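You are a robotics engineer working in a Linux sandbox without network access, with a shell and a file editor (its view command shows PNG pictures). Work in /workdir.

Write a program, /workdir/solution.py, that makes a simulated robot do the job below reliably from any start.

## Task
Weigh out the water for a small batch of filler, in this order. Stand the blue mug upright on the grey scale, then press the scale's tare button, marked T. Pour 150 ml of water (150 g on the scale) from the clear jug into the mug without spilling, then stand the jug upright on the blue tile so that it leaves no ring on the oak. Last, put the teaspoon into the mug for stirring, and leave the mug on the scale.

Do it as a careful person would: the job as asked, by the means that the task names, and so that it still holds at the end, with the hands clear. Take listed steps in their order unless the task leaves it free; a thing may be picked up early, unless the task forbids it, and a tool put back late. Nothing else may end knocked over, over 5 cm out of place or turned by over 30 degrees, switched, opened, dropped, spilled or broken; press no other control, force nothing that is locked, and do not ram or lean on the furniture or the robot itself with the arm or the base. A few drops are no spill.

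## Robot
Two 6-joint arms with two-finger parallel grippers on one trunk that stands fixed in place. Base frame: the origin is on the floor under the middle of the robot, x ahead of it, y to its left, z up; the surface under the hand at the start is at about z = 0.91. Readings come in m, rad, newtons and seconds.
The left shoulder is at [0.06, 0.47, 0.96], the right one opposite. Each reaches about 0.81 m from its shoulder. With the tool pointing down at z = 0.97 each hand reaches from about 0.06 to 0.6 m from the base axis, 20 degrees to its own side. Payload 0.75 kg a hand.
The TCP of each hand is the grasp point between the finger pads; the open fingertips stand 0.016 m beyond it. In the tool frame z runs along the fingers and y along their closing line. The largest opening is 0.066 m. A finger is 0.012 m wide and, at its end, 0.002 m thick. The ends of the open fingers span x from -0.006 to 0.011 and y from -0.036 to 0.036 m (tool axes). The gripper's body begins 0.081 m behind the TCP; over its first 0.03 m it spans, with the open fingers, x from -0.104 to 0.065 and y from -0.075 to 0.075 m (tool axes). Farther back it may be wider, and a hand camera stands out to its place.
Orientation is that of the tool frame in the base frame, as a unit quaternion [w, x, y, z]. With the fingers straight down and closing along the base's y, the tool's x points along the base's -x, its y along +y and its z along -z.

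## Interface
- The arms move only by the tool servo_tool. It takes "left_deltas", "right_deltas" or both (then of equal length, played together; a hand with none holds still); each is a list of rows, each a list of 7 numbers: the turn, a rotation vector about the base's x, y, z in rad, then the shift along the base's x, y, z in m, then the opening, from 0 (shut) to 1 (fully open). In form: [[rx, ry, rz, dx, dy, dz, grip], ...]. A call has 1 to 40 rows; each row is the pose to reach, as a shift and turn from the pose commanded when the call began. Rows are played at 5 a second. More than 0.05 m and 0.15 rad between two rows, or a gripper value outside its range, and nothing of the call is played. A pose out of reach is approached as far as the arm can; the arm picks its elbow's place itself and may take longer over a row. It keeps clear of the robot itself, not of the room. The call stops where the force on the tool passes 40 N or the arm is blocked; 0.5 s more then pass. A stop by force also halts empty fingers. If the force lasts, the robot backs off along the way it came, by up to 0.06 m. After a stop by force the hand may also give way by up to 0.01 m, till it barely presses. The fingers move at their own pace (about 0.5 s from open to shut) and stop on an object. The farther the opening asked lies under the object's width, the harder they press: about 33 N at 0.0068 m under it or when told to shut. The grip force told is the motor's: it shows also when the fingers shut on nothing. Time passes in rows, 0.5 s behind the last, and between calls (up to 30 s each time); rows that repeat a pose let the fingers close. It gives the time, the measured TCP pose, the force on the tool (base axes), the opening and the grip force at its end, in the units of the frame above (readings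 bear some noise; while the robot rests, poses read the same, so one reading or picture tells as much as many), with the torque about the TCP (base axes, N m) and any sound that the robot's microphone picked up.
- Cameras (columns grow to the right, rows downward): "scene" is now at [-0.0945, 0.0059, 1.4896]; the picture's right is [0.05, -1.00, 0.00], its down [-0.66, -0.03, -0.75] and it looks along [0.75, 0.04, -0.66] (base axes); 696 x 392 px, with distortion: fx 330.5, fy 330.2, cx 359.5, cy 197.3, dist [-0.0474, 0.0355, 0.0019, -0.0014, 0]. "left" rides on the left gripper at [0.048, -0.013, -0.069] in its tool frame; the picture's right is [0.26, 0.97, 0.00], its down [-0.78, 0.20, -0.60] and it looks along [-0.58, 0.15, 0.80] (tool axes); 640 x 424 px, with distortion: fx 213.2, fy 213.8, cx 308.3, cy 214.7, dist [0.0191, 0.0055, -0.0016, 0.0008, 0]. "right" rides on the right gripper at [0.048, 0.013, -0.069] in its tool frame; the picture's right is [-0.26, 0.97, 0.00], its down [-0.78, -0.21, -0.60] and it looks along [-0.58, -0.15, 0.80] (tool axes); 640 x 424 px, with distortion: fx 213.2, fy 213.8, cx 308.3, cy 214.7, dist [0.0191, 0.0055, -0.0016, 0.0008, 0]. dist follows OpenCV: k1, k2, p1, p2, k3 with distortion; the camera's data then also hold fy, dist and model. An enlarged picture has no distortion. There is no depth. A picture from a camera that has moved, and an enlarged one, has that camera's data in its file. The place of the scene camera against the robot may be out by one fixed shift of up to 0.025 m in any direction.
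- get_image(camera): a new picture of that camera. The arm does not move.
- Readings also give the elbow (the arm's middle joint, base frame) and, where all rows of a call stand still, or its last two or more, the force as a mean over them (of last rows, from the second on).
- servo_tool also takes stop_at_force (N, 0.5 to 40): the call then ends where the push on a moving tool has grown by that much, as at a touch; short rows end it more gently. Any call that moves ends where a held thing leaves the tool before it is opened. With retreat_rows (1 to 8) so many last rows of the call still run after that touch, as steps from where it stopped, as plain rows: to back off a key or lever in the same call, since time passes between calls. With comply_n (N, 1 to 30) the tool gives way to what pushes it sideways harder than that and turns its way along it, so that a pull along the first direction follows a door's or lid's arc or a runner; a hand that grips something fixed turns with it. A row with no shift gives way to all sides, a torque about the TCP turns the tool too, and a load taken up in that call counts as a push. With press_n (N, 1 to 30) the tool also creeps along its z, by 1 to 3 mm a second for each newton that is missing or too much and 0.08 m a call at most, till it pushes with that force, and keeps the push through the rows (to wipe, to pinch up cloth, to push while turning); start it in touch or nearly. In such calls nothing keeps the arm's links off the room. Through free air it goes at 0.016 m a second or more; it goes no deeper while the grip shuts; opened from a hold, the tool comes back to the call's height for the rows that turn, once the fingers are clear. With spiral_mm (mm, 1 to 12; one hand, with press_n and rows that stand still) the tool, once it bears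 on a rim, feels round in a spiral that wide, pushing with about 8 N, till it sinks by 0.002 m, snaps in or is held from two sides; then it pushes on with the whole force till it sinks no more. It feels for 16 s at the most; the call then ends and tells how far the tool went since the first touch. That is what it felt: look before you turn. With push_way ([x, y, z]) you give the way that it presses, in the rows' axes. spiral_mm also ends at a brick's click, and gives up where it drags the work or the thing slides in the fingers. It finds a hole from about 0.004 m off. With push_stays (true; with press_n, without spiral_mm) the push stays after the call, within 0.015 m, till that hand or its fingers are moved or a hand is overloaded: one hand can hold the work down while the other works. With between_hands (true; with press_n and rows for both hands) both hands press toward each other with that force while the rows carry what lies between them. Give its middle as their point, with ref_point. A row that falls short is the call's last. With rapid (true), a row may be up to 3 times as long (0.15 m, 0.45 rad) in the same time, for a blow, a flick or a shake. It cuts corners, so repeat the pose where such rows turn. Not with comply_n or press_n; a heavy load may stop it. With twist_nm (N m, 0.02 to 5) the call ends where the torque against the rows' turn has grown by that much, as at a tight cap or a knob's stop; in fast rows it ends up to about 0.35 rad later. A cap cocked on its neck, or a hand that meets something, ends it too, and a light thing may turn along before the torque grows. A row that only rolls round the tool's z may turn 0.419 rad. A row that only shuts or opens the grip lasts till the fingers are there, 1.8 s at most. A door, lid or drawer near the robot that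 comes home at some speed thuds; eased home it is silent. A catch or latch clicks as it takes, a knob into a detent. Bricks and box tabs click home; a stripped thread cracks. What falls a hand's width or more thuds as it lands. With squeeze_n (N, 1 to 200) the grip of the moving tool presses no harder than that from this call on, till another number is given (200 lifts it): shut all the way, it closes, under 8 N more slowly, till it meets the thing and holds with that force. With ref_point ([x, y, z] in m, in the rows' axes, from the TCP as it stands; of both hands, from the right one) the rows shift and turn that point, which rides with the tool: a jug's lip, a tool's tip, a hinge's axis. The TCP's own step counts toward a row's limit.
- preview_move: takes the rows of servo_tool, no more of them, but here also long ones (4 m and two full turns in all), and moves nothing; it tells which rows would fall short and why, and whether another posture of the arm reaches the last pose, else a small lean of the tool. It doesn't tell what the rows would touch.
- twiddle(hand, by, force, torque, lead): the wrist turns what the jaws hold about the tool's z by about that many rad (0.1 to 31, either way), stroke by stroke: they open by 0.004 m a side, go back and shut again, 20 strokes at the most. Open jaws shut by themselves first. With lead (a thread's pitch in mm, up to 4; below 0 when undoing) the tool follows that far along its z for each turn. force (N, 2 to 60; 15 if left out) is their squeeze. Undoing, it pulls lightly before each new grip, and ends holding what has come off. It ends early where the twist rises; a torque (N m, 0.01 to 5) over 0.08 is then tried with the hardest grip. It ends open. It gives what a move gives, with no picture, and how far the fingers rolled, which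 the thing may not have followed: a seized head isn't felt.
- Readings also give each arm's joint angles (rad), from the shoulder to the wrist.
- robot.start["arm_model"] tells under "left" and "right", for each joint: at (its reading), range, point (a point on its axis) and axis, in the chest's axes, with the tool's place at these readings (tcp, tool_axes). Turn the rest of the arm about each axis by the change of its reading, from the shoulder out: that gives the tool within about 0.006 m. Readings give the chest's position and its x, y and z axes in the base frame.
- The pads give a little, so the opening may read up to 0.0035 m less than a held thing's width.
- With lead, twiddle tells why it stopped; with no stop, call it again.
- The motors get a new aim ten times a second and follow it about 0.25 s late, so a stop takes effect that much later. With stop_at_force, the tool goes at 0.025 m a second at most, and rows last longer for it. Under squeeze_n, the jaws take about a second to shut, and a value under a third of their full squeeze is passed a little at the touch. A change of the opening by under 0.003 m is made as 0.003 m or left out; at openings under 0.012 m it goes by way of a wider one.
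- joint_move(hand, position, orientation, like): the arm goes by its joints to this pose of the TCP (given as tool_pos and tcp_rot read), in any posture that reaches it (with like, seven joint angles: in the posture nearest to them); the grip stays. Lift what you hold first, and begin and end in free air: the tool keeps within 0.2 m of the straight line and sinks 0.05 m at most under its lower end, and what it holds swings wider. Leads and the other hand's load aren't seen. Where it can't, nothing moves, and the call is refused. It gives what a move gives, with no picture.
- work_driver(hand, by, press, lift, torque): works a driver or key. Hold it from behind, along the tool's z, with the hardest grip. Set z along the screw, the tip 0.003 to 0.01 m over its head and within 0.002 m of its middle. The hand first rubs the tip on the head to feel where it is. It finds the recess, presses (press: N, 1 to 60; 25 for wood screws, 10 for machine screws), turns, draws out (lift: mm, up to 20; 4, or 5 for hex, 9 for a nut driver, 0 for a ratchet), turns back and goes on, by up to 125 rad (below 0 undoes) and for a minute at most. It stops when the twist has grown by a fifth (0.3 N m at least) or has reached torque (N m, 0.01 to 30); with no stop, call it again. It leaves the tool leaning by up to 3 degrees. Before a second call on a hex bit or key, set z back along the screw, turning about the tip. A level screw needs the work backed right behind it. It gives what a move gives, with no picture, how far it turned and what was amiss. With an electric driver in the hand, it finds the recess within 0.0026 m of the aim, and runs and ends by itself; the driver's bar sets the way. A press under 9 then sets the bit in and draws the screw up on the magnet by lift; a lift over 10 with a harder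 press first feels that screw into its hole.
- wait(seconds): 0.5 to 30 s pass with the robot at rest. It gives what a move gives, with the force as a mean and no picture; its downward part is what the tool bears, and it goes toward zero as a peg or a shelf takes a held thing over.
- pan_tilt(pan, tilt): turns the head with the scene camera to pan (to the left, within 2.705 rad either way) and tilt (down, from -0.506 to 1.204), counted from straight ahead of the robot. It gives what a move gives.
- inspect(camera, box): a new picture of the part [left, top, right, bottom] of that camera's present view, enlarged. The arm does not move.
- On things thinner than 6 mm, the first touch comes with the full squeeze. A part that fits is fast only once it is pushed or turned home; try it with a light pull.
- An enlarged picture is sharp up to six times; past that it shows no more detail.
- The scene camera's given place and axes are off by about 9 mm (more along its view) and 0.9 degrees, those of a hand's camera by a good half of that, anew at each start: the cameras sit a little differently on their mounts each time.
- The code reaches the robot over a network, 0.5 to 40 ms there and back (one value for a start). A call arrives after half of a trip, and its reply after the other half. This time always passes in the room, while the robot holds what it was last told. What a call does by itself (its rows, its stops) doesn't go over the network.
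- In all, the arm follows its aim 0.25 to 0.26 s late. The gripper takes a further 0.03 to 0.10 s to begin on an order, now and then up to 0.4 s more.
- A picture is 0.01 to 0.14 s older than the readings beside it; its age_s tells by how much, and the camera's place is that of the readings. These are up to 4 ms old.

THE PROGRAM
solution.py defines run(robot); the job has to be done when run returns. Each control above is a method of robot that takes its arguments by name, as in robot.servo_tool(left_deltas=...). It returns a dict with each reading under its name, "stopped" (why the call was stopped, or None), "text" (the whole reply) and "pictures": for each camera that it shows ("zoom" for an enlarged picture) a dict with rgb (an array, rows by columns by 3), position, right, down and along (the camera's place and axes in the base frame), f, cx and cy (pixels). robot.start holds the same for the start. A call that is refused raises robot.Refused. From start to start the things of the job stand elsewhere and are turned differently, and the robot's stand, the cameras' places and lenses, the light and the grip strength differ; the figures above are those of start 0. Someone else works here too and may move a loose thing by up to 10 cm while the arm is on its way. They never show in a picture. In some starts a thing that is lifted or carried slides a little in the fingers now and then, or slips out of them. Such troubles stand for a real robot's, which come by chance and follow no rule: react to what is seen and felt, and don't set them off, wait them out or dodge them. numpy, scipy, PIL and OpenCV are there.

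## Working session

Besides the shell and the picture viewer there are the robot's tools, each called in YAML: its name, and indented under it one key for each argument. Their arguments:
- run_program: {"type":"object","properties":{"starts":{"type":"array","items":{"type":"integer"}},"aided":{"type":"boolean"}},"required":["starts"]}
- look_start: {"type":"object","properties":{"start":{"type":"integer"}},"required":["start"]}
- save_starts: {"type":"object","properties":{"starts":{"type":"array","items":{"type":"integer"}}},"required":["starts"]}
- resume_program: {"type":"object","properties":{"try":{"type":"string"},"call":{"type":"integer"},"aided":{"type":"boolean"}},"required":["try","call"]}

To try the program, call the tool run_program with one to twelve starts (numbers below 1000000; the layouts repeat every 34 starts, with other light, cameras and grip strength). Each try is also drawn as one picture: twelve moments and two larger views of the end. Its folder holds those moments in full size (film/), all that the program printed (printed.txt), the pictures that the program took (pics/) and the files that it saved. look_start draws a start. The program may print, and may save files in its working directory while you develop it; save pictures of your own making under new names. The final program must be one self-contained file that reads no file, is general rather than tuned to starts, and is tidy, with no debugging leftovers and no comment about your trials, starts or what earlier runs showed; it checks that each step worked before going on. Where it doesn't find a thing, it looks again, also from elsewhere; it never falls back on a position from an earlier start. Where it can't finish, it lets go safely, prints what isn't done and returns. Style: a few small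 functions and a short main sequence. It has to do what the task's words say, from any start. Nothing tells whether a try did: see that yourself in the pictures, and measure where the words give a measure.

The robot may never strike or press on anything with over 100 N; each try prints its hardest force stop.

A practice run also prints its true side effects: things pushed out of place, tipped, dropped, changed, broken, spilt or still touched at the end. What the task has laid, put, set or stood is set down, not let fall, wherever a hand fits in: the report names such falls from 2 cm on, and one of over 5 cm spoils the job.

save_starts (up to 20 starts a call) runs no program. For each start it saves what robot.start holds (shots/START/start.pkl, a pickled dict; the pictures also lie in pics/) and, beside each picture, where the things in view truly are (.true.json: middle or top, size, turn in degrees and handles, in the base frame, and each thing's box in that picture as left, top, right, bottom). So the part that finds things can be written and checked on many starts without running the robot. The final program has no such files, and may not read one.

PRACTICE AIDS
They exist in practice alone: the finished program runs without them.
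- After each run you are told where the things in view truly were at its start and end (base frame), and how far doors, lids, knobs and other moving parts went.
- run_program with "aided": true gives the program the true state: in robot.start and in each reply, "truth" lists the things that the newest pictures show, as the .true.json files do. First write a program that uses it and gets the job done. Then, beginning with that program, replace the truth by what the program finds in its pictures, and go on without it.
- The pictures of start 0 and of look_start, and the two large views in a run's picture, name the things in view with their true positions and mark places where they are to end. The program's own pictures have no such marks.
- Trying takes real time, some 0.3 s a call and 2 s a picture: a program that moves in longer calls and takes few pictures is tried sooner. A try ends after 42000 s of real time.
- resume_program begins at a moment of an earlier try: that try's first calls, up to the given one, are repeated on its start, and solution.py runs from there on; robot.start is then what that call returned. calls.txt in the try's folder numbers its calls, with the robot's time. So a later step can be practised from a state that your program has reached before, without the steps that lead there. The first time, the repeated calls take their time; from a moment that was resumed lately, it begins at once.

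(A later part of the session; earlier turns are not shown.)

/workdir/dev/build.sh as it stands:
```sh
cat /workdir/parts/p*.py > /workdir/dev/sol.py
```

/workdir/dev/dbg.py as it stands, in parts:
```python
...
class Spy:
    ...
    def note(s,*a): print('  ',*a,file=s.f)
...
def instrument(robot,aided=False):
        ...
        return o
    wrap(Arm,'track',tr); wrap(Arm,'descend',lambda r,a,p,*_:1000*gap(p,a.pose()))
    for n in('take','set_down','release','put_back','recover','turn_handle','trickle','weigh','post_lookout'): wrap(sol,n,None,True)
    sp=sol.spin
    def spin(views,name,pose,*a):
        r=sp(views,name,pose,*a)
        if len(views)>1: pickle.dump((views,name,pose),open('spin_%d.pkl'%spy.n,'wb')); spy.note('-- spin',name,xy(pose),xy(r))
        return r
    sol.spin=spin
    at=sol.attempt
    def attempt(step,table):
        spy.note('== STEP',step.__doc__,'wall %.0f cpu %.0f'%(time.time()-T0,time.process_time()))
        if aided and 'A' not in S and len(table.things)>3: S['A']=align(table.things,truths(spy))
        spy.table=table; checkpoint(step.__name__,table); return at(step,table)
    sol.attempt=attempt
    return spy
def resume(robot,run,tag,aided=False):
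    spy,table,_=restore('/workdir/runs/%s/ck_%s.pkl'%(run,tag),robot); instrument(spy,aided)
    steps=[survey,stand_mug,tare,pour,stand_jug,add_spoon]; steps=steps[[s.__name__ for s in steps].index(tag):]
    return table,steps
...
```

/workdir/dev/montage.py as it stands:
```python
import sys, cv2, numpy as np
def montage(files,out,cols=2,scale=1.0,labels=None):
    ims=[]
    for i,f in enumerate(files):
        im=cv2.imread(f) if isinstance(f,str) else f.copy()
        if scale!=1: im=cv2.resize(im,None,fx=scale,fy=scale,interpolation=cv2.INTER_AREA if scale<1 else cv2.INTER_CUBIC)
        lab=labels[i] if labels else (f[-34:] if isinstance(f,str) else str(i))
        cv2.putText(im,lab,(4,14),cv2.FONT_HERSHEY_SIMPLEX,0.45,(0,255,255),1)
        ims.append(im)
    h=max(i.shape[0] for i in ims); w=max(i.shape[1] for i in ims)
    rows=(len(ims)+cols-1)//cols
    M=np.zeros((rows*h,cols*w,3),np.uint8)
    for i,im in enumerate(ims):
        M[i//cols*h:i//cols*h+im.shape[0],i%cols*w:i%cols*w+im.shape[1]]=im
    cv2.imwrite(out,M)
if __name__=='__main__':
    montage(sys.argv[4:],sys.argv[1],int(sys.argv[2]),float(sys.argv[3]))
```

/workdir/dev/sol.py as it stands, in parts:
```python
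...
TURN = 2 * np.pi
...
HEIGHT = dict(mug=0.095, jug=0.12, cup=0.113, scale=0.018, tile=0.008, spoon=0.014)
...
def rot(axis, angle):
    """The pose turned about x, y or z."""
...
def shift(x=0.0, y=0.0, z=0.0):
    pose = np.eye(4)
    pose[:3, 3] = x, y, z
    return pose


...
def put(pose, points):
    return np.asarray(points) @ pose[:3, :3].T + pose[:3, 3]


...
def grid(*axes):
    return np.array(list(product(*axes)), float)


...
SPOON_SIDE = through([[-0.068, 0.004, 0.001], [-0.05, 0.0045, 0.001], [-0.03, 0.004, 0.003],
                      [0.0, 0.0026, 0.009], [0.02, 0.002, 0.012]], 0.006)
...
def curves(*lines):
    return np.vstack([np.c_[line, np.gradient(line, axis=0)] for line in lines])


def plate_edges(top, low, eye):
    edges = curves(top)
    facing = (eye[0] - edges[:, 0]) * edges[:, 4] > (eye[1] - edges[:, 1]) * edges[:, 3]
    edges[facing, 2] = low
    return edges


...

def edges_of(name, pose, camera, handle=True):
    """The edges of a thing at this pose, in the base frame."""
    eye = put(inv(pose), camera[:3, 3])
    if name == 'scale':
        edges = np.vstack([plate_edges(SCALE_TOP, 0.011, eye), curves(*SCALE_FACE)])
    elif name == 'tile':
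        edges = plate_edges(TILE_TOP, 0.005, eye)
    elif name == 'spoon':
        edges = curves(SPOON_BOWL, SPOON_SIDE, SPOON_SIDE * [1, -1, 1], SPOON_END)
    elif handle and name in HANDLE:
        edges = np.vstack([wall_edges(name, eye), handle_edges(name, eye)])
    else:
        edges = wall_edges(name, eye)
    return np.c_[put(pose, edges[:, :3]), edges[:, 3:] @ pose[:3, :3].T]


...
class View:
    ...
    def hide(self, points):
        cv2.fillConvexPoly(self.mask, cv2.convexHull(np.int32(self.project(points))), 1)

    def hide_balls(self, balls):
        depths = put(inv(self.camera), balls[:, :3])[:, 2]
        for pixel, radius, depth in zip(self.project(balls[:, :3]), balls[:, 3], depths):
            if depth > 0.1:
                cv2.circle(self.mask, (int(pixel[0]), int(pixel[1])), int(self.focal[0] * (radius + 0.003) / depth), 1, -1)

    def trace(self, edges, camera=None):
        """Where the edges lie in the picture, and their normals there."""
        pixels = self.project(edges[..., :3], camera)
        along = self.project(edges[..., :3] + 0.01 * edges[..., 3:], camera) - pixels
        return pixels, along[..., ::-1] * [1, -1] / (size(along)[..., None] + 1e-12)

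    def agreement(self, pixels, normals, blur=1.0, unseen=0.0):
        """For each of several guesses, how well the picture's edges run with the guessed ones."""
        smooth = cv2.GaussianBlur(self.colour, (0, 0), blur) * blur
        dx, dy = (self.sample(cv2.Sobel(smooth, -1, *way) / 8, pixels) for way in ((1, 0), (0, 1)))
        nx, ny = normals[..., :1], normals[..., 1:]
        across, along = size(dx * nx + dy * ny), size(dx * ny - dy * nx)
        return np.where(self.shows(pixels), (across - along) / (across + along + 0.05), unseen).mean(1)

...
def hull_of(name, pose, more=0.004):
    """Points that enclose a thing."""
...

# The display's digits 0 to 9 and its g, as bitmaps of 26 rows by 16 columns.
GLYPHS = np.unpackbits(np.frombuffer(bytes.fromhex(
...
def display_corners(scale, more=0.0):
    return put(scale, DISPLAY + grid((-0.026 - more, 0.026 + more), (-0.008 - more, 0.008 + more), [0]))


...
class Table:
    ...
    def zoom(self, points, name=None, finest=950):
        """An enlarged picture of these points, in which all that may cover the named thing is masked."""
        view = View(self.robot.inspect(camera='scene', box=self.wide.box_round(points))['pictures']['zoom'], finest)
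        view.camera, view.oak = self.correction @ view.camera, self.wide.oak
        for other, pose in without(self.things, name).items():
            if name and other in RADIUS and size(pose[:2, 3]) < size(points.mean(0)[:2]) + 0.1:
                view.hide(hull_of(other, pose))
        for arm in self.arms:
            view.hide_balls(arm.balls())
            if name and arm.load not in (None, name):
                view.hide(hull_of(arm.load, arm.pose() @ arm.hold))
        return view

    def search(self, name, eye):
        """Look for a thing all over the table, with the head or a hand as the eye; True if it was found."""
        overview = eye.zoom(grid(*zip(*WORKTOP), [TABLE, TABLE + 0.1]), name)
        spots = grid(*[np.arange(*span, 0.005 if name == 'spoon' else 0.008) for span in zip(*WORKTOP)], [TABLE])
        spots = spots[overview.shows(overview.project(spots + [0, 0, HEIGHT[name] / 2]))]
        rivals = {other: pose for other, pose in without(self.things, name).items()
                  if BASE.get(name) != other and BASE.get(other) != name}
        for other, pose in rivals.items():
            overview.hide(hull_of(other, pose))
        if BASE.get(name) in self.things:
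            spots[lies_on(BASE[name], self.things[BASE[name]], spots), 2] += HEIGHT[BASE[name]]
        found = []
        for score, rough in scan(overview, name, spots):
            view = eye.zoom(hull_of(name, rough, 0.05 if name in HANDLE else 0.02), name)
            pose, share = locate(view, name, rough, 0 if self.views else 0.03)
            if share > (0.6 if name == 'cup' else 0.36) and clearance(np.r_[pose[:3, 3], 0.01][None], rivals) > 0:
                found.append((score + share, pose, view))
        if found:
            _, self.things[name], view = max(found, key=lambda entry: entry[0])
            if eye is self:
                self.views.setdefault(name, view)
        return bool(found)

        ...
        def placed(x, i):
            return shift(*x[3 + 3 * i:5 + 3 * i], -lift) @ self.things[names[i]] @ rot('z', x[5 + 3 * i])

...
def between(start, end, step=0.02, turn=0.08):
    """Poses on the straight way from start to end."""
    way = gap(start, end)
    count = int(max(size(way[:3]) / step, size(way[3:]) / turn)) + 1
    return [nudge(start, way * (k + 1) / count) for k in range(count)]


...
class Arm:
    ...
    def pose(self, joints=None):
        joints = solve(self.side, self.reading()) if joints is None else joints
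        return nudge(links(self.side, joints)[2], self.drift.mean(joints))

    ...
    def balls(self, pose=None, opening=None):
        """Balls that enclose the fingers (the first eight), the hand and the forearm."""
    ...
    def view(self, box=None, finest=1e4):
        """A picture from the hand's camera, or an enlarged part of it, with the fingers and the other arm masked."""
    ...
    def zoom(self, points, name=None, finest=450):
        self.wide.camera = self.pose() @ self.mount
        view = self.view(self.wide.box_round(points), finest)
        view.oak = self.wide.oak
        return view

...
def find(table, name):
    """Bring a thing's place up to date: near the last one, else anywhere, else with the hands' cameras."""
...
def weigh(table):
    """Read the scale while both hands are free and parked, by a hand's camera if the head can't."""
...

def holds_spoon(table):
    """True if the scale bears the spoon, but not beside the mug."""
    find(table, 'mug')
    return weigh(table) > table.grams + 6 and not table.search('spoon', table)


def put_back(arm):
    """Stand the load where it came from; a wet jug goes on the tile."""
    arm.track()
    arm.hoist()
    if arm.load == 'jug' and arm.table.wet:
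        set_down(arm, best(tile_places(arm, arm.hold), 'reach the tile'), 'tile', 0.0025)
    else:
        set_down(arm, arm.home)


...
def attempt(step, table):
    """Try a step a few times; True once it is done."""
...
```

View /workdir/pics/m.png

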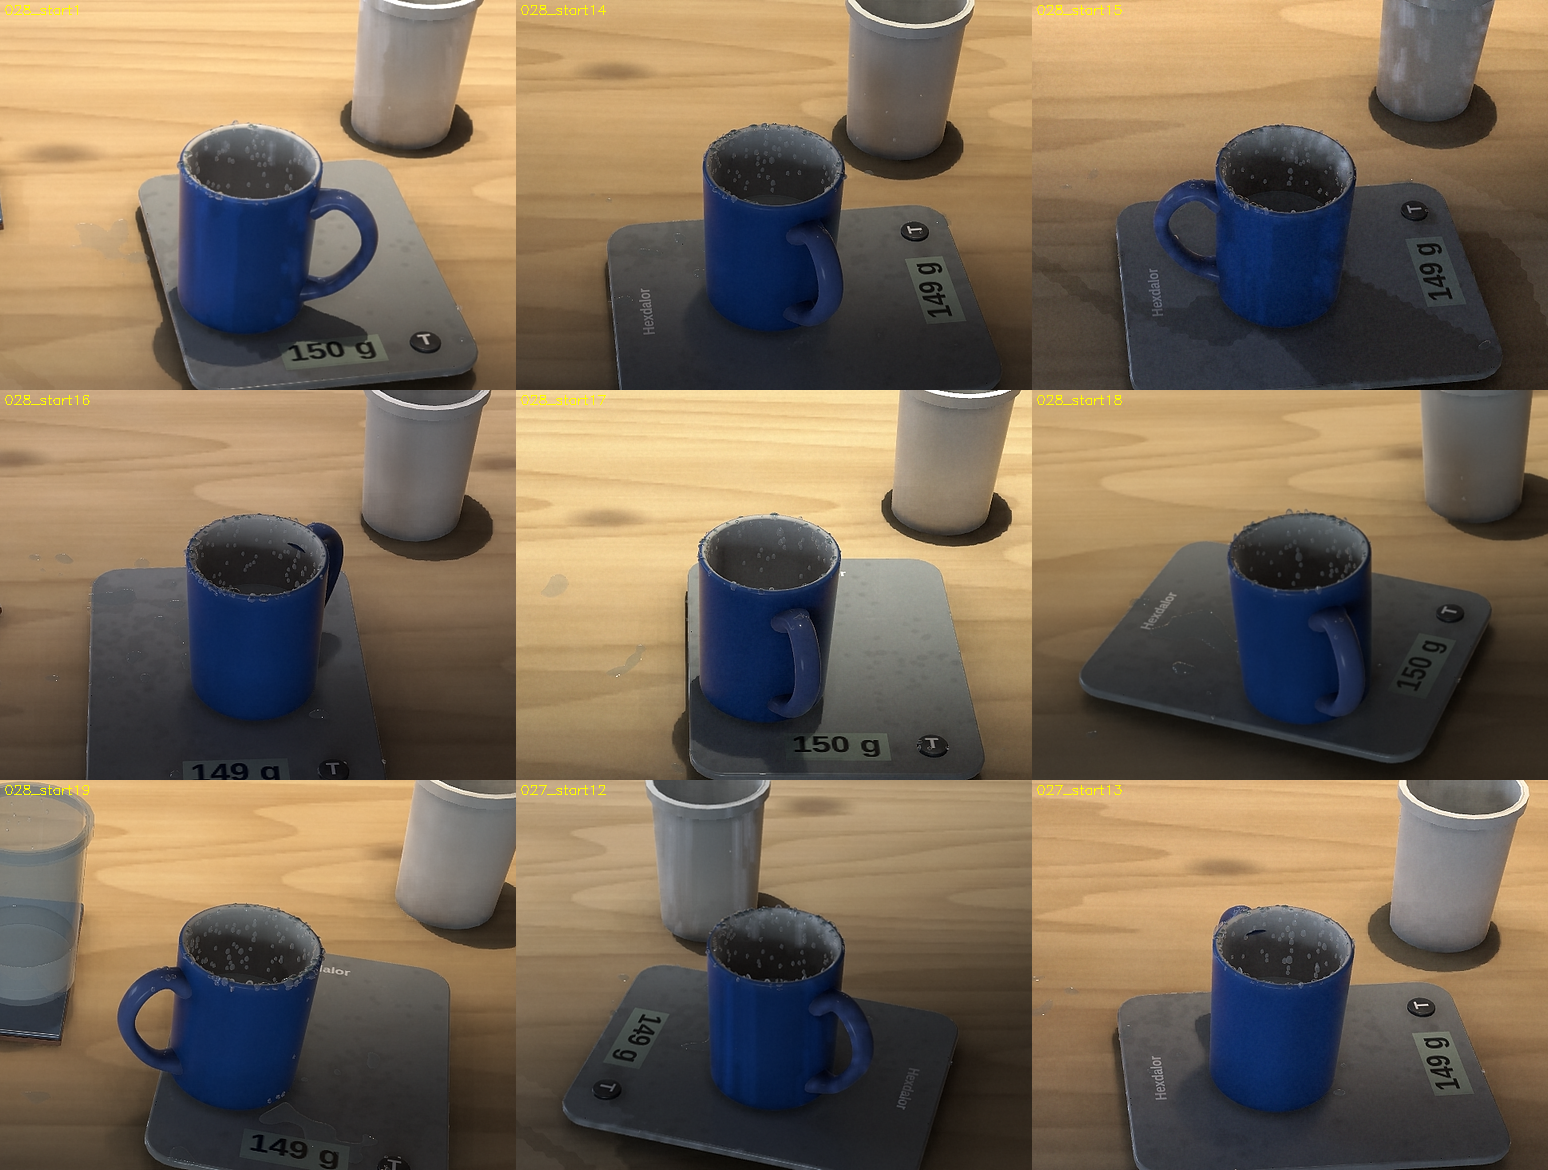

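```bash
cd /workdir; ls runs/029_start34/film runs/029_start34/pics | tail -8; python - <<'E'
import sys,glob,cv2; sys.path.insert(0,'dev')
from montage import montage
a=cv2.imread(sorted(glob.glob('runs/029_start34/pics/*left.png'))[-1]); b=cv2.imread('runs/029_start34/film.png'); print(b.shape)
c=cv2.imread(sorted(glob.glob('runs/029_start34/film/*.png'))[-1]); print(c.shape)
montage([a,cv2.resize(c[120:260,250:470],None,fx=3,fy=3,interpolation=cv2.INTER_CUBIC)],'pics/m.png',2,1)
E
```

```text
189_left.json
189_left.png
191_left.json
191_left.png
193_left.json
193_left.png
196_left.json
196_left.png
(1000, 1280, 3)
(400, 640, 3)
```

View /workdir/pics/m.png

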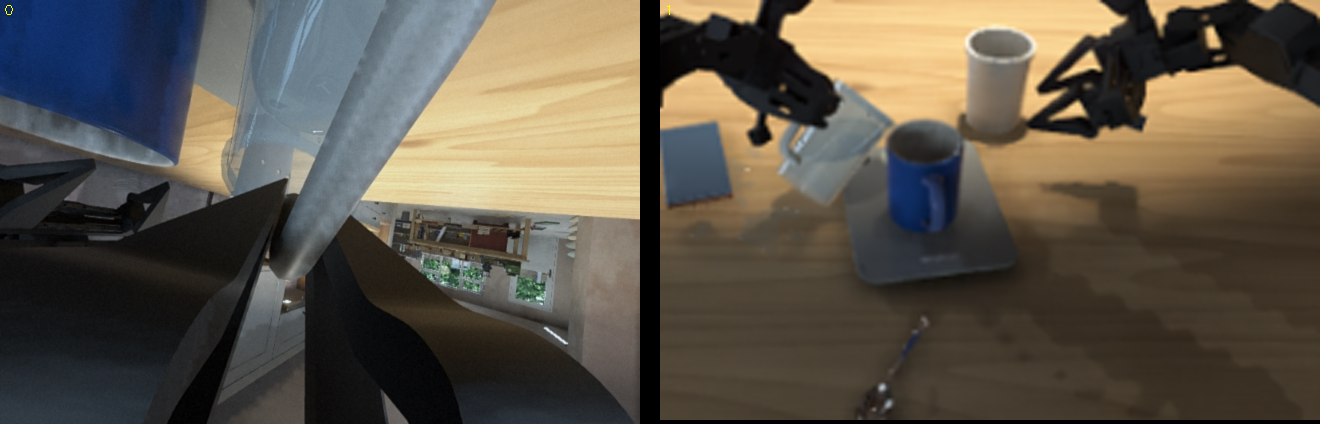

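```bash
cd /workdir; python - <<'E'
import sys; sys.path.insert(0,'dev'); from ed import *
sub('p3','''        for arm in self.arms:
            view.hide_balls(arm.balls())
''','''        if name == 'spoon':
            self.hide_scale_marks(view)
        for arm in self.arms:
            view.hide_balls(arm.balls())
''')
sub('p3','''    def search(self, name, eye):''','''    def hide_scale_marks(self, view):
        """Mask the scale's rim and controls, which are as thin and shiny as the spoon."""
        marks = edges_of('scale', self.things['scale'], view.camera)[:, :3]
        view.hide_balls(np.c_[marks, np.full(len(marks), 0.005)])
        view.hide(display_corners(self.things['scale']))

    def search(self, name, eye):''')
sub('p3','''# The display's digits''','''def sticks_out(view, mug):
    """How well the picture shows both sides of a spoon's handle that leans on the mug's rim."""
    ways = grid(np.arange(0, TURN, 0.04), (0.25, 0.35, 0.45), (0, np.pi), (0.034, 0.037), (0.021, 0.026, 0.031))
    poses = [mug @ rot('z', way) @ shift(out, 0, HEIGHT['mug']) @ rot('y', np.pi / 2 + lean) @ rot('x', flip)
             @ shift(down, 0, -0.003) for way, lean, flip, out, down in ways]
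    sides = [np.array([placed(pose, curves(SPOON_SIDE[:10] * [1, side, 1])) for pose in poses]) for side in (-1, 1)]
    return np.minimum(*[view.agreement(*view.trace(side), 1.2) for side in sides]).max()


# The display's digits''')
f='p2' if 'def edges_of' in open('parts/p2.py').read() else 'p1'
sub(f,'''    return np.c_[put(pose, edges[:, :3]), edges[:, 3:] @ pose[:3, :3].T]
''','''    return carried(pose, edges)
''')
sub(f,'''def plate_edges(''','''def carried(pose, edges):
    return np.c_[put(pose, edges[:, :3]), edges[:, 3:] @ pose[:3, :3].T]


def plate_edges(''')
sub('p3','''    sides = [np.array([placed(pose, curves(SPOON_SIDE[:10] * [1, side, 1])) for pose in poses]) for side in (-1, 1)]
    return np.minimum(*[view.agreement(*view.trace(side), 1.2) for side in sides]).max()
''','''    sides = [curves(SPOON_SIDE[:10] * [1, side, 1]) for side in (-1, 1)]
    traces = [view.trace(np.array([carried(pose, side) for pose in poses])) for side in sides]
    return np.minimum(*[view.agreement(*trace, 1.2) for trace in traces]).max()
''')
between('p7','def holds_spoon(table):','def put_back(','''def holds_spoon(table):
    """True if the scale bears the spoon and its handle sticks out of the mug."""
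    find(table, 'mug')
    mug = table.things['mug']
    seen = sticks_out(table.zoom(hull_of('mug', mug, 0.05), 'mug'), mug)
    return weigh(table) > table.grams + 6 and seen > 0.25


''')
s=open('/workdir/dev/dbg.py').read()
s=s.replace("""    sol.spin=spin
""","""    sol.spin=spin
    so=sol.sticks_out
    def sticks_out(view,mug):
        r=so(view,mug); pickle.dump((view,mug),open('stick_%d.pkl'%spy.n,'wb')); spy.note('-- sticks_out %.2f'%r); return r
    sol.sticks_out=sticks_out
""")
open('/workdir/dev/dbg.py','w').write(s)
E
sh dev/build.sh; grep CHECKPOINT runs/028_start19/log.txt; cat > solution.py <<'E'
import sys; sys.path.insert(0,'/workdir/dev')
import dbg, sol, pickle
from sol import *
def run(robot):
    table,steps=dbg.resume(robot,'028_start19','pour',True)
    rs=sol.read_scale; k=[0]
    def read_scale(table,eyes):
        g=rs(table,eyes); a=[a for a in table.arms if a.load]
        if a:
            k[0]+=1; tilt=np.degrees(np.arccos((a[0].pose()@a[0].hold)[2,2]))
            if k[0]%3==0:
                m=table.things['mug']; v=table.zoom(np.vstack([hull_of('mug',m,0.01),hull_of('jug',a[0].pose()@a[0].hold)]),finest=3000)
                cv2.imwrite('lip_%03d_t%d_g%d.png'%(k[0],tilt,g),v.rgb[...,::-1])
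        return g
    sol.read_scale=read_scale
    while steps and sol.attempt(steps[0],table): del steps[0]
    print('left',steps,table.grams)
E
```

```text
   CHECKPOINT survey 0
   CHECKPOINT stand_mug 28
   CHECKPOINT tare 72
   CHECKPOINT pour 95
   CHECKPOINT stand_jug 292
   CHECKPOINT add_spoon 319
```

resume_program:
  try: "028_start19"
  call: 95
  aided: true

```text
start 19: the program ran to its end; ended at 365 s after 326 calls; force stops 0; side effects: none; picture: runs/033_start19/film.png
truly, at the start (base frame, m): mug middle [0.448, -0.417, 0.957], turned 116.0 degrees; batch scale middle [0.537, -0.168, 0.919], turned -104.0 degrees; batch scale tare button middle [0.44, -0.201, 0.929], slid to -0.0 (shut 0.0, open 0.002); gauging jug middle [0.377, 0.064, 0.97], turned -9.0 degrees; navy wall tile middle [0.644, 0.009, 0.914], turned -8.0 degrees; teaspoon middle [0.332, -0.351, 0.917], turned 100.0 degrees
truly, at the end (base frame, m): mug middle [0.517, -0.102, 0.975], turned 107.0 degrees; batch scale middle [0.537, -0.168, 0.919], turned -104.0 degrees; batch scale tare button middle [0.44, -0.201, 0.929], slid to -0.0 (shut 0.0, open 0.002); gauging jug middle [0.615, 0.021, 0.978], turned 141.0 degrees; navy wall tile middle [0.644, 0.009, 0.914], turned -8.0 degrees; teaspoon middle [0.543, -0.11, 0.999], turned -156.0 degrees
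truly, parts that move: batch scale tare button slides from 0 (shut) to 2 (open) mm: -0 at the start, -0 to 2 on the way, -0 at the end
Trying to pour the water: the handle of the jug points elsewhere.
left [] 149
```

```bash
cd /workdir; grep -E "sticks|STEP|STOP" runs/033_start19/log.txt; ls runs/033_start19/lip* | xargs -n1 basename | tr '\n' ' '; python - <<'E'
import sys,glob,cv2; sys.path.insert(0,'dev')
from montage import montage
fs=sorted(glob.glob('runs/033_start19/lip*')); fs=fs[2::max(1,len(fs)//8)][:8]+fs[-1:]
montage([cv2.imread(f)[:,100:-100] for f in fs],'pics/m.png',3,1,[f[-18:] for f in fs])
E
```

```text
   == STEP pour the water wall 128 cpu 0
   == STEP stand the jug on the tile wall 2315 cpu 23
   == STEP put the teaspoon into the mug wall 2414 cpu 26
   -- sticks_out 0.29
   -- sticks_out 0.60
lip_003_t37_g0.png lip_006_t41_g0.png lip_009_t45_g0.png lip_012_t49_g0.png lip_015_t54_g0.png lip_018_t58_g10.png lip_021_t62_g41.png lip_024_t66_g82.png lip_027_t69_g115.png lip_030_t70_g134.png lip_033_t70_g142.png lip_036_t71_g148.png lip_039_t67_g146.png lip_042_t68_g146.png lip_045_t68_g146.png lip_048_t69_g147.png lip_051_t69_g149.png 
```

View /workdir/pics/m.png

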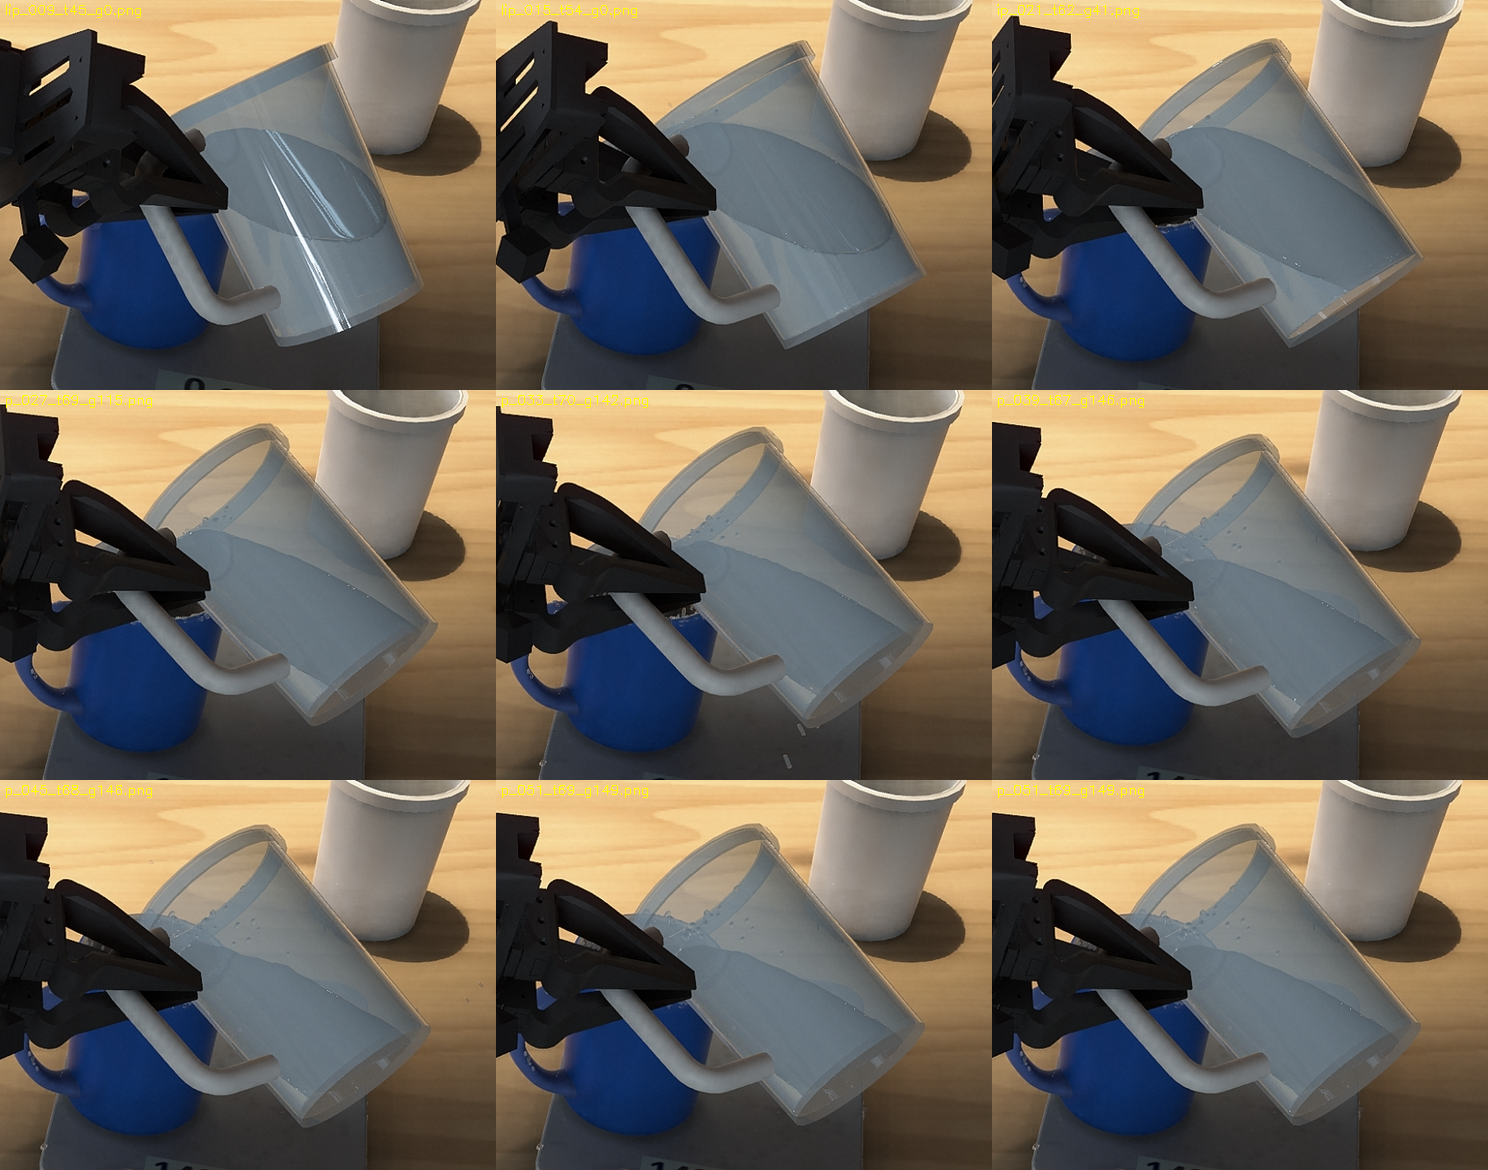

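```bash
cd /workdir; ls; wc -l parts/*.py dev/sol.py; cat dev/build.sh; cat solution.py | head -50
```

```text
dev
parts
pics
runs
shots
solution.py
start0
   113 parts/p1.py
   218 parts/p2.py
   250 parts/p3.py
   173 parts/p4.py
   280 parts/p5.py
   212 parts/p6.py
   381 parts/p7.py
  1627 dev/sol.py
  3254 total
cat /workdir/parts/p*.py > /workdir/dev/sol.py
import sys; sys.path.insert(0,'/workdir/dev')
import dbg, sol, pickle
from sol import *
def run(robot):
    table,steps=dbg.resume(robot,'028_start19','pour',True)
    rs=sol.read_scale; k=[0]
    def read_scale(table,eyes):
        g=rs(table,eyes); a=[a for a in table.arms if a.load]
        if a:
            k[0]+=1; tilt=np.degrees(np.arccos((a[0].pose()@a[0].hold)[2,2]))
            if k[0]%3==0:
                m=table.things['mug']; v=table.zoom(np.vstack([hull_of('mug',m,0.01),hull_of('jug',a[0].pose()@a[0].hold)]),finest=3000)
                cv2.imwrite('lip_%03d_t%d_g%d.png'%(k[0],tilt,g),v.rgb[...,::-1])
        return g
    sol.read_scale=read_scale
    while steps and sol.attempt(steps[0],table): del steps[0]
    print('left',steps,table.grams)
```

```bash
cd /workdir; cat parts/p1.py parts/p2.py
```

```text
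"""Weigh out the water for a batch of filler.

The head camera maps the table, each hand's camera tells where that hand truly is in the map, and
every move is planned against the map. The pour is steered by reading the scale's display.
Poses are 4x4 matrices; a thing's frame stands at its foot, with x along its handle or length.
"""
from contextlib import suppress
from itertools import islice, product

import cv2
import numpy as np
from scipy.linalg import block_diag
from scipy.spatial.transform import Rotation

TARGET = 150
TABLE = 0.91
TURN = 2 * np.pi
RADIUS = dict(mug=0.039, jug=0.0425, cup=0.0435)
HEIGHT = dict(mug=0.095, jug=0.12, cup=0.113, scale=0.018, tile=0.008, spoon=0.014)
HALF = dict(scale=(0.085, 0.11), tile=(0.075, 0.0375), spoon=(0.07, 0.015))
BASE = dict(mug='scale', jug='tile', spoon='scale')
WEIGHT = dict(mug=2.9, jug=3.5, spoon=0.2)
BUTTON = np.array([0.055, -0.086, 0.021])
DISPLAY = np.array([0.0, -0.085, 0.018])


class Trouble(Exception):
    """A step can't be finished."""


class Stopped(Trouble):
    """The robot has cut a move short."""


class Slid(Trouble):
    """The load has moved in the fingers."""


# ------------------------------------------------------------------------------------- geometry

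def rot(axis, angle):
    """The pose turned about x, y or z."""
    i, j = dict(x=(1, 2), y=(2, 0), z=(0, 1))[axis]
    pose = np.eye(4)
    pose[i, i] = pose[j, j] = np.cos(angle)
    pose[j, i], pose[i, j] = np.sin(angle), -np.sin(angle)
    return pose


def shift(x=0.0, y=0.0, z=0.0):
    pose = np.eye(4)
    pose[:3, 3] = x, y, z
    return pose


def inv(pose):
    return np.linalg.inv(pose)


def flat(x, y, yaw, z=TABLE):
    return shift(x, y, z) @ rot('z', yaw)


def heading(vector):
    return np.arctan2(vector[1], vector[0])


def put(pose, points):
    return np.asarray(points) @ pose[:3, :3].T + pose[:3, 3]


def nudge(pose, step):
    """The pose shifted by step[:3] and turned about its own origin by step[3:], in base axes."""
    moved = shift(*(pose[:3, 3] + step[:3]))
    moved[:3, :3] = cv2.Rodrigues(np.array(step[3:6], float))[0] @ pose[:3, :3]
    return moved


def gap(start, end):
    """The step that nudges start into end."""
    turn = Rotation.from_matrix(end[:3, :3] @ start[:3, :3].T)
    return np.r_[end[:3, 3] - start[:3, 3], turn.as_rotvec()]


def size(vector):
    return np.linalg.norm(vector, axis=-1)


def arc(radius, z, count, first=0.0, last=TURN):
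    angles = np.linspace(first, last, count)
    return np.c_[radius * np.cos(angles), radius * np.sin(angles), np.full(count, z)]


def grid(*axes):
    return np.array(list(product(*axes)), float)


def through(corners, step):
    """Evenly spaced points on the polyline through the corners."""
    corners = np.asarray(corners, float)
    run = np.r_[0, np.cumsum(size(np.diff(corners, axis=0)))]
    marks = np.linspace(0, run[-1], max(2, round(run[-1] / step) + 1))
    return np.stack([np.interp(marks, run, column) for column in corners.T], 1)


def outline(length, width, corner, z, step):
    """A rectangle with rounded corners, counter-clockwise."""
    bends = [arc(corner, z, 5, k * TURN / 4, (k + 1) * TURN / 4)
             + [sx * (length / 2 - corner), sy * (width / 2 - corner), 0]
             for k, (sx, sy) in enumerate([(1, 1), (-1, 1), (-1, -1), (1, -1)])]
    return through(np.vstack(bends + [bends[0][:1]]), step)


# --------------------------------------------------------------------------------------- shapes
# An edge is a row of point and tangent. Which edges show depends on the eye's place.

HANDLE = dict(
    mug=through([[0.042, 0, 0.076], [0.054, 0, 0.08], [0.066, 0, 0.074], [0.0725, 0, 0.058],
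                 [0.069, 0, 0.04], [0.059, 0, 0.026], [0.043, 0, 0.016]], 0.006),
    jug=through([[0.043, 0, 0.104], [0.069, 0, 0.103], [0.079, 0, 0.092], [0.0775, 0, 0.04],
                 [0.068, 0, 0.028], [0.04, 0, 0.025]], 0.006))
WALL = dict(mug=(0.039, 0.039), jug=(0.0343, 0.0388), cup=(0.0345, 0.04))
SPOON_BOWL = arc(1, 0, 25) * [0.0225, 0.0145, 0] + [0.048, 0, 0.009]
SPOON_SIDE = through([[-0.068, 0.004, 0.001], [-0.05, 0.0045, 0.001], [-0.03, 0.004, 0.003],
                      [0.0, 0.0026, 0.009], [0.02, 0.002, 0.012]], 0.006)
SPOON_END = arc(0.004, 0.001, 7, 1.9, 4.4) - [0.066, 0, 0]
SCALE_TOP = outline(0.17, 0.22, 0.02, 0.0175, 0.009)
SCALE_FACE = [outline(0.06, 0.024, 0.0005, 0, 0.004) + DISPLAY, arc(0.009, -0.0015, 13) + BUTTON]
TILE_TOP = outline(0.15, 0.075, 0.0005, 0.008, 0.008)


def curves(*lines):
    return np.vstack([np.c_[line, np.gradient(line, axis=0)] for line in lines])


def carried(pose, edges):
    return np.c_[put(pose, edges[:, :3]), edges[:, 3:] @ pose[:3, :3].T]


def plate_edges(top, low, eye):
    edges = curves(top)
    facing = (eye[0] - edges[:, 0]) * edges[:, 4] > (eye[1] - edges[:, 1]) * edges[:, 3]
    edges[facing, 2] = low
    return edges


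def wall_edges(name, eye):
    (foot, top), height, front = WALL[name], HEIGHT[name], heading(eye)
    half = np.arccos(np.clip((foot + (top - foot) * eye[2] / height) / size(eye[:2]), 0.01, 0.9))
    low, high = arc(foot, 0, 2, front - half, front + half), arc(top, height, 2, front - half, front + half)
    sides = np.linspace(low, high, 16)[1:-1]
    return curves(sides[:, 0], sides[:, 1],
                  arc(RADIUS[name] - 0.0007, height - 0.0007, 20, front + 1.6, front + 4.68),
                  arc(RADIUS[name] - 0.0018, height, 14 if name == 'mug' else 6, front - 1.3, front + 1.3),
                  arc(foot - 0.0008 * (name == 'mug'), 0.0015, 14, front - half + 0.2, front + half - 0.2))


def handle_edges(name, eye):
    middle = HANDLE[name]
    across = np.cross(np.gradient(middle, axis=0), eye - middle)
    across *= np.array([0.005, 0.007, 0.005]) / size(across)[:, None]
    edges = curves(middle + across, middle - across)
    if name == 'mug':
        edges[hidden_by('mug', np.eye(4), edges[:, :3], eye), 2] = 10
    return edges


def hidden_by(name, pose, points, eye, more=0.0):
    """Which points a vessel hides from the eye."""
    points, eye = put(inv(pose), points), put(inv(pose), eye)
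    rays = (eye - points) / size((eye - points)[:, :2])[:, None]
    nearest = -(points * rays)[:, :2].sum(1)
    chord = nearest ** 2 - size(points[:, :2]) ** 2 + (RADIUS[name] + more) ** 2
    entry = nearest - np.sqrt(np.abs(chord))
    return (chord > 0) & (nearest > 0) & (points[:, 2] + entry * rays[:, 2] < HEIGHT[name] + more)


def edges_of(name, pose, camera, handle=True):
    """The edges of a thing at this pose, in the base frame."""
    eye = put(inv(pose), camera[:3, 3])
    if name == 'scale':
        edges = np.vstack([plate_edges(SCALE_TOP, 0.011, eye), curves(*SCALE_FACE)])
    elif name == 'tile':
        edges = plate_edges(TILE_TOP, 0.005, eye)
    elif name == 'spoon':
        edges = curves(SPOON_BOWL, SPOON_SIDE, SPOON_SIDE * [1, -1, 1], SPOON_END)
    elif handle and name in HANDLE:
        edges = np.vstack([wall_edges(name, eye), handle_edges(name, eye)])
    else:
        edges = wall_edges(name, eye)
    return carried(pose, edges)


def patch_of(name):
    """Points on a thing and points just beside it; a vessel is taken to face the camera with its x."""
    if name in RADIUS:
        foot, top = WALL[name]
        wall = [arc(foot + (top - foot) * k, HEIGHT[name] * k, 5, -1.1, 1.1) for k in (0.1, 0.35, 0.6, 0.85)]
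        beside = [grid([0], [-top - 0.01, top + 0.01], HEIGHT[name] * np.array([0.3, 0.55, 0.8])),
                  arc(foot + 0.012, 0, 6, -1.3, 1.3), arc(top + 0.012, HEIGHT[name], 6, 1.9, 4.4)]
        return np.vstack(wall), np.vstack(beside)
    if name == 'spoon':
        bowl, stem = SPOON_BOWL[:-1:2] - [0.048, 0, 0], SPOON_SIDE[::2] * [1, 0, 1] - [0.048, 0, 0]
        return (np.vstack([bowl * [0.75, 0.7, 1], stem]),
                np.vstack([bowl[[0, 1, 2, 3, 4, 8, 9, 10, 11]] * [1.4, 1.7, 1], stem + [0, 0.014, 0],
                           stem - [0, 0.014, 0]]))
    length, width = (0.17, 0.22) if name == 'scale' else (0.15, 0.075)
    inner, outer = (outline(length + more, width + more, 0.02, HEIGHT[name] / 2, 0.025) for more in (-0.025, 0.025))
    return np.vstack([inner, inner[::3] * [0.5, 0.4, 1]]), outer


# ------------------------------------------------------------------------------------- pictures

class View:
    """A picture with its camera. The mask marks what is hidden in it."""

    def __init__(self, picture, finest=1e4):
        scale = min(1.0, finest / picture['f'])
        self.rgb = cv2.resize(picture['rgb'], None, fx=scale, fy=scale, interpolation=cv2.INTER_AREA)
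        self.focal = np.array([picture['f'], picture.get('fy', picture['f'])]) * scale
        self.centre = (np.array([picture['cx'], picture['cy']]) + 0.5) * scale - 0.5
        self.lens = picture.get('dist', np.zeros(5))
        self.camera = shift(*picture['position'])
        axes = np.c_[picture['right'], picture['down'], picture['along']]
        self.camera[:3, :3] = Rotation.from_matrix(axes).as_matrix()
        log = cv2.GaussianBlur(np.log(self.rgb.astype(np.float32) + 8), (0, 0), 0.8)
        self.colour = log @ np.float32([[0.33, -1.6, -1.2], [0.34, 0, 2.4], [0.33, 1.6, -1.2]])
        self.extent = np.array(self.rgb.shape[1::-1])
        self.mask, self.oak = np.zeros(self.rgb.shape[:2], np.uint8), 0.0

    def project(self, points, camera=None):
        camera = self.camera if camera is None else camera
        local = (np.asarray(points) - camera[:3, 3]) @ camera[:3, :3]
        x, y = (local[..., k] / np.maximum(local[..., 2], 1e-3) for k in (0, 1))
        k1, k2, p1, p2, _ = self.lens
        r = np.minimum(x * x + y * y, 6)
        bulge = 1 + k1 * r + k2 * r * r
        pixels = np.stack([x * bulge + 2 * p1 * x * y + p2 * (r + 2 * x * x),
                           y * bulge + 2 * p2 * x * y + p1 * (r + 2 * y * y)], -1)
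        return np.clip(pixels * self.focal + self.centre, -5000, 5000)

    def box_round(self, points):
        pixels = self.project(points)
        half = self.extent / 2 * np.clip((np.ptp(pixels, axis=0) / self.extent).max(), 1 / 6, 1)
        middle = np.clip((pixels.min(0) + pixels.max(0)) / 2, half, self.extent - half)
        return [int(k) for k in (*(middle - half), *(middle + half))]

    def sample(self, image, pixels):
        pixels = np.float32(pixels).reshape(len(pixels), -1, 2)
        return cv2.remap(image, pixels, None, cv2.INTER_LINEAR, borderMode=cv2.BORDER_REPLICATE)

    def find_oak(self):
        """Note how blue the bare table looks."""
        pixels = self.project(grid(np.arange(0.3, 0.7, 0.01), np.arange(-0.4, 0.4, 0.01), [TABLE]))
        seen = self.sample(self.colour, pixels)[self.shows(pixels), 0, 1]
        self.oak = np.median(seen) if len(seen) else 0.0

    def shows(self, pixels):
        inside = ((pixels > 3) & (pixels < self.extent - 4)).all(-1)
        return inside & (self.sample(self.mask, pixels).reshape(inside.shape) == 0)

    def hide(self, points):
        cv2.fillConvexPoly(self.mask, cv2.convexHull(np.int32(self.project(points))), 1)

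    def hide_balls(self, balls):
        depths = put(inv(self.camera), balls[:, :3])[:, 2]
        for pixel, radius, depth in zip(self.project(balls[:, :3]), balls[:, 3], depths):
            if depth > 0.1:
                cv2.circle(self.mask, (int(pixel[0]), int(pixel[1])), int(self.focal[0] * (radius + 0.003) / depth), 1, -1)

    def trace(self, edges, camera=None):
        """Where the edges lie in the picture, and their normals there."""
        pixels = self.project(edges[..., :3], camera)
        along = self.project(edges[..., :3] + 0.01 * edges[..., 3:], camera) - pixels
        return pixels, along[..., ::-1] * [1, -1] / (size(along)[..., None] + 1e-12)

    def agreement(self, pixels, normals, blur=1.0, unseen=0.0):
        """For each of several guesses, how well the picture's edges run with the guessed ones."""
        smooth = cv2.GaussianBlur(self.colour, (0, 0), blur) * blur
        dx, dy = (self.sample(cv2.Sobel(smooth, -1, *way) / 8, pixels) for way in ((1, 0), (0, 1)))
        nx, ny = normals[..., :1], normals[..., 1:]
        across, along = size(dx * nx + dy * ny), size(dx * ny - dy * nx)
        return np.where(self.shows(pixels), (across - along) / (across + along + 0.05), unseen).mean(1)

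    def snap(self, pixels, normals, reach):
        """The strongest edge near each pixel, and how far it is to be trusted."""
        steps = np.arange(-reach - 1, reach + 1.01, 0.5)
        line = pixels[:, None] + steps[:, None] * normals[:, None]
        along = normals[:, None, ::-1] * [1, -1]
        profile = sum(self.sample(self.colour, line + k * along) for k in (-1.5, 0, 1.5)) / 3
        slope, steps = size(profile[:, 4:] - profile[:, :-4]), steps[2:-2]
        best = np.clip((slope * np.exp(-0.8 * (steps / reach) ** 2)).argmax(1), 1, len(steps) - 2)
        before, peak, after = (slope[np.arange(len(best)), best + k] for k in (-1, 0, 1))
        offset = steps[best] + np.clip((after - before) / np.maximum(2 * peak - before - after, 1e-6), -2, 2) / 4
        return pixels + offset[:, None] * normals, self.shows(pixels) * np.minimum(peak / 0.12, 1)


def fit_edges(views, model, spread, reaches, start=None):
    """Fit x, known to lie near 0 within spread, so that model(x, i) = (camera, edges) matches view i.

    Gives x, the share of the visible edge points that match, their number, and the covariance of x.
    """
    spread = np.asarray(spread, float)
    x = np.zeros(len(spread)) if start is None else np.array(start, float)

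    def traced(x):
        return [view.trace(*model(x, i)[::-1]) for i, view in enumerate(views)]

    for reach in reaches:
        traces = traced(x)
        normals = np.vstack([normal for _, normal in traces])
        snaps = [view.snap(*trace, reach) for view, trace in zip(views, traces)]
        found, trust = (np.concatenate(part) for part in zip(*snaps))

        def misfit(x):
            return ((np.vstack([pixels for pixels, _ in traced(x)]) - found) * normals).sum(1) * trust

        blur = np.concatenate([view.focal[0] * 0.0005 / size(edges[:, :3] - camera[:3, 3])
                               for i, view in enumerate(views) for camera, edges in [model(x, i)]])
        miss, noise = misfit(x), np.hypot(max(0.35, reach / 5), blur)
        slopes = np.stack([(misfit(x + 1e-4 * step) - miss) / 1e-4 for step in np.diag(spread)], 1)
        slopes[np.abs(slopes).max(1) > 3000] = 0
        for _ in range(4):
            weight = 1 / (noise ** 2 + miss ** 2)
            normal = slopes.T @ (weight[:, None] * slopes) + np.eye(len(x))
            x = x - spread * np.linalg.solve(normal, slopes.T @ (weight * miss) + x / spread)
            miss = misfit(x)
    matches = np.sum((np.abs(miss) < np.hypot(0.7, blur) * trust) & (trust > 0.5))
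    return x, matches / max(np.sum(trust > 0), 20), matches, np.linalg.inv(normal) * np.outer(spread, spread)
```

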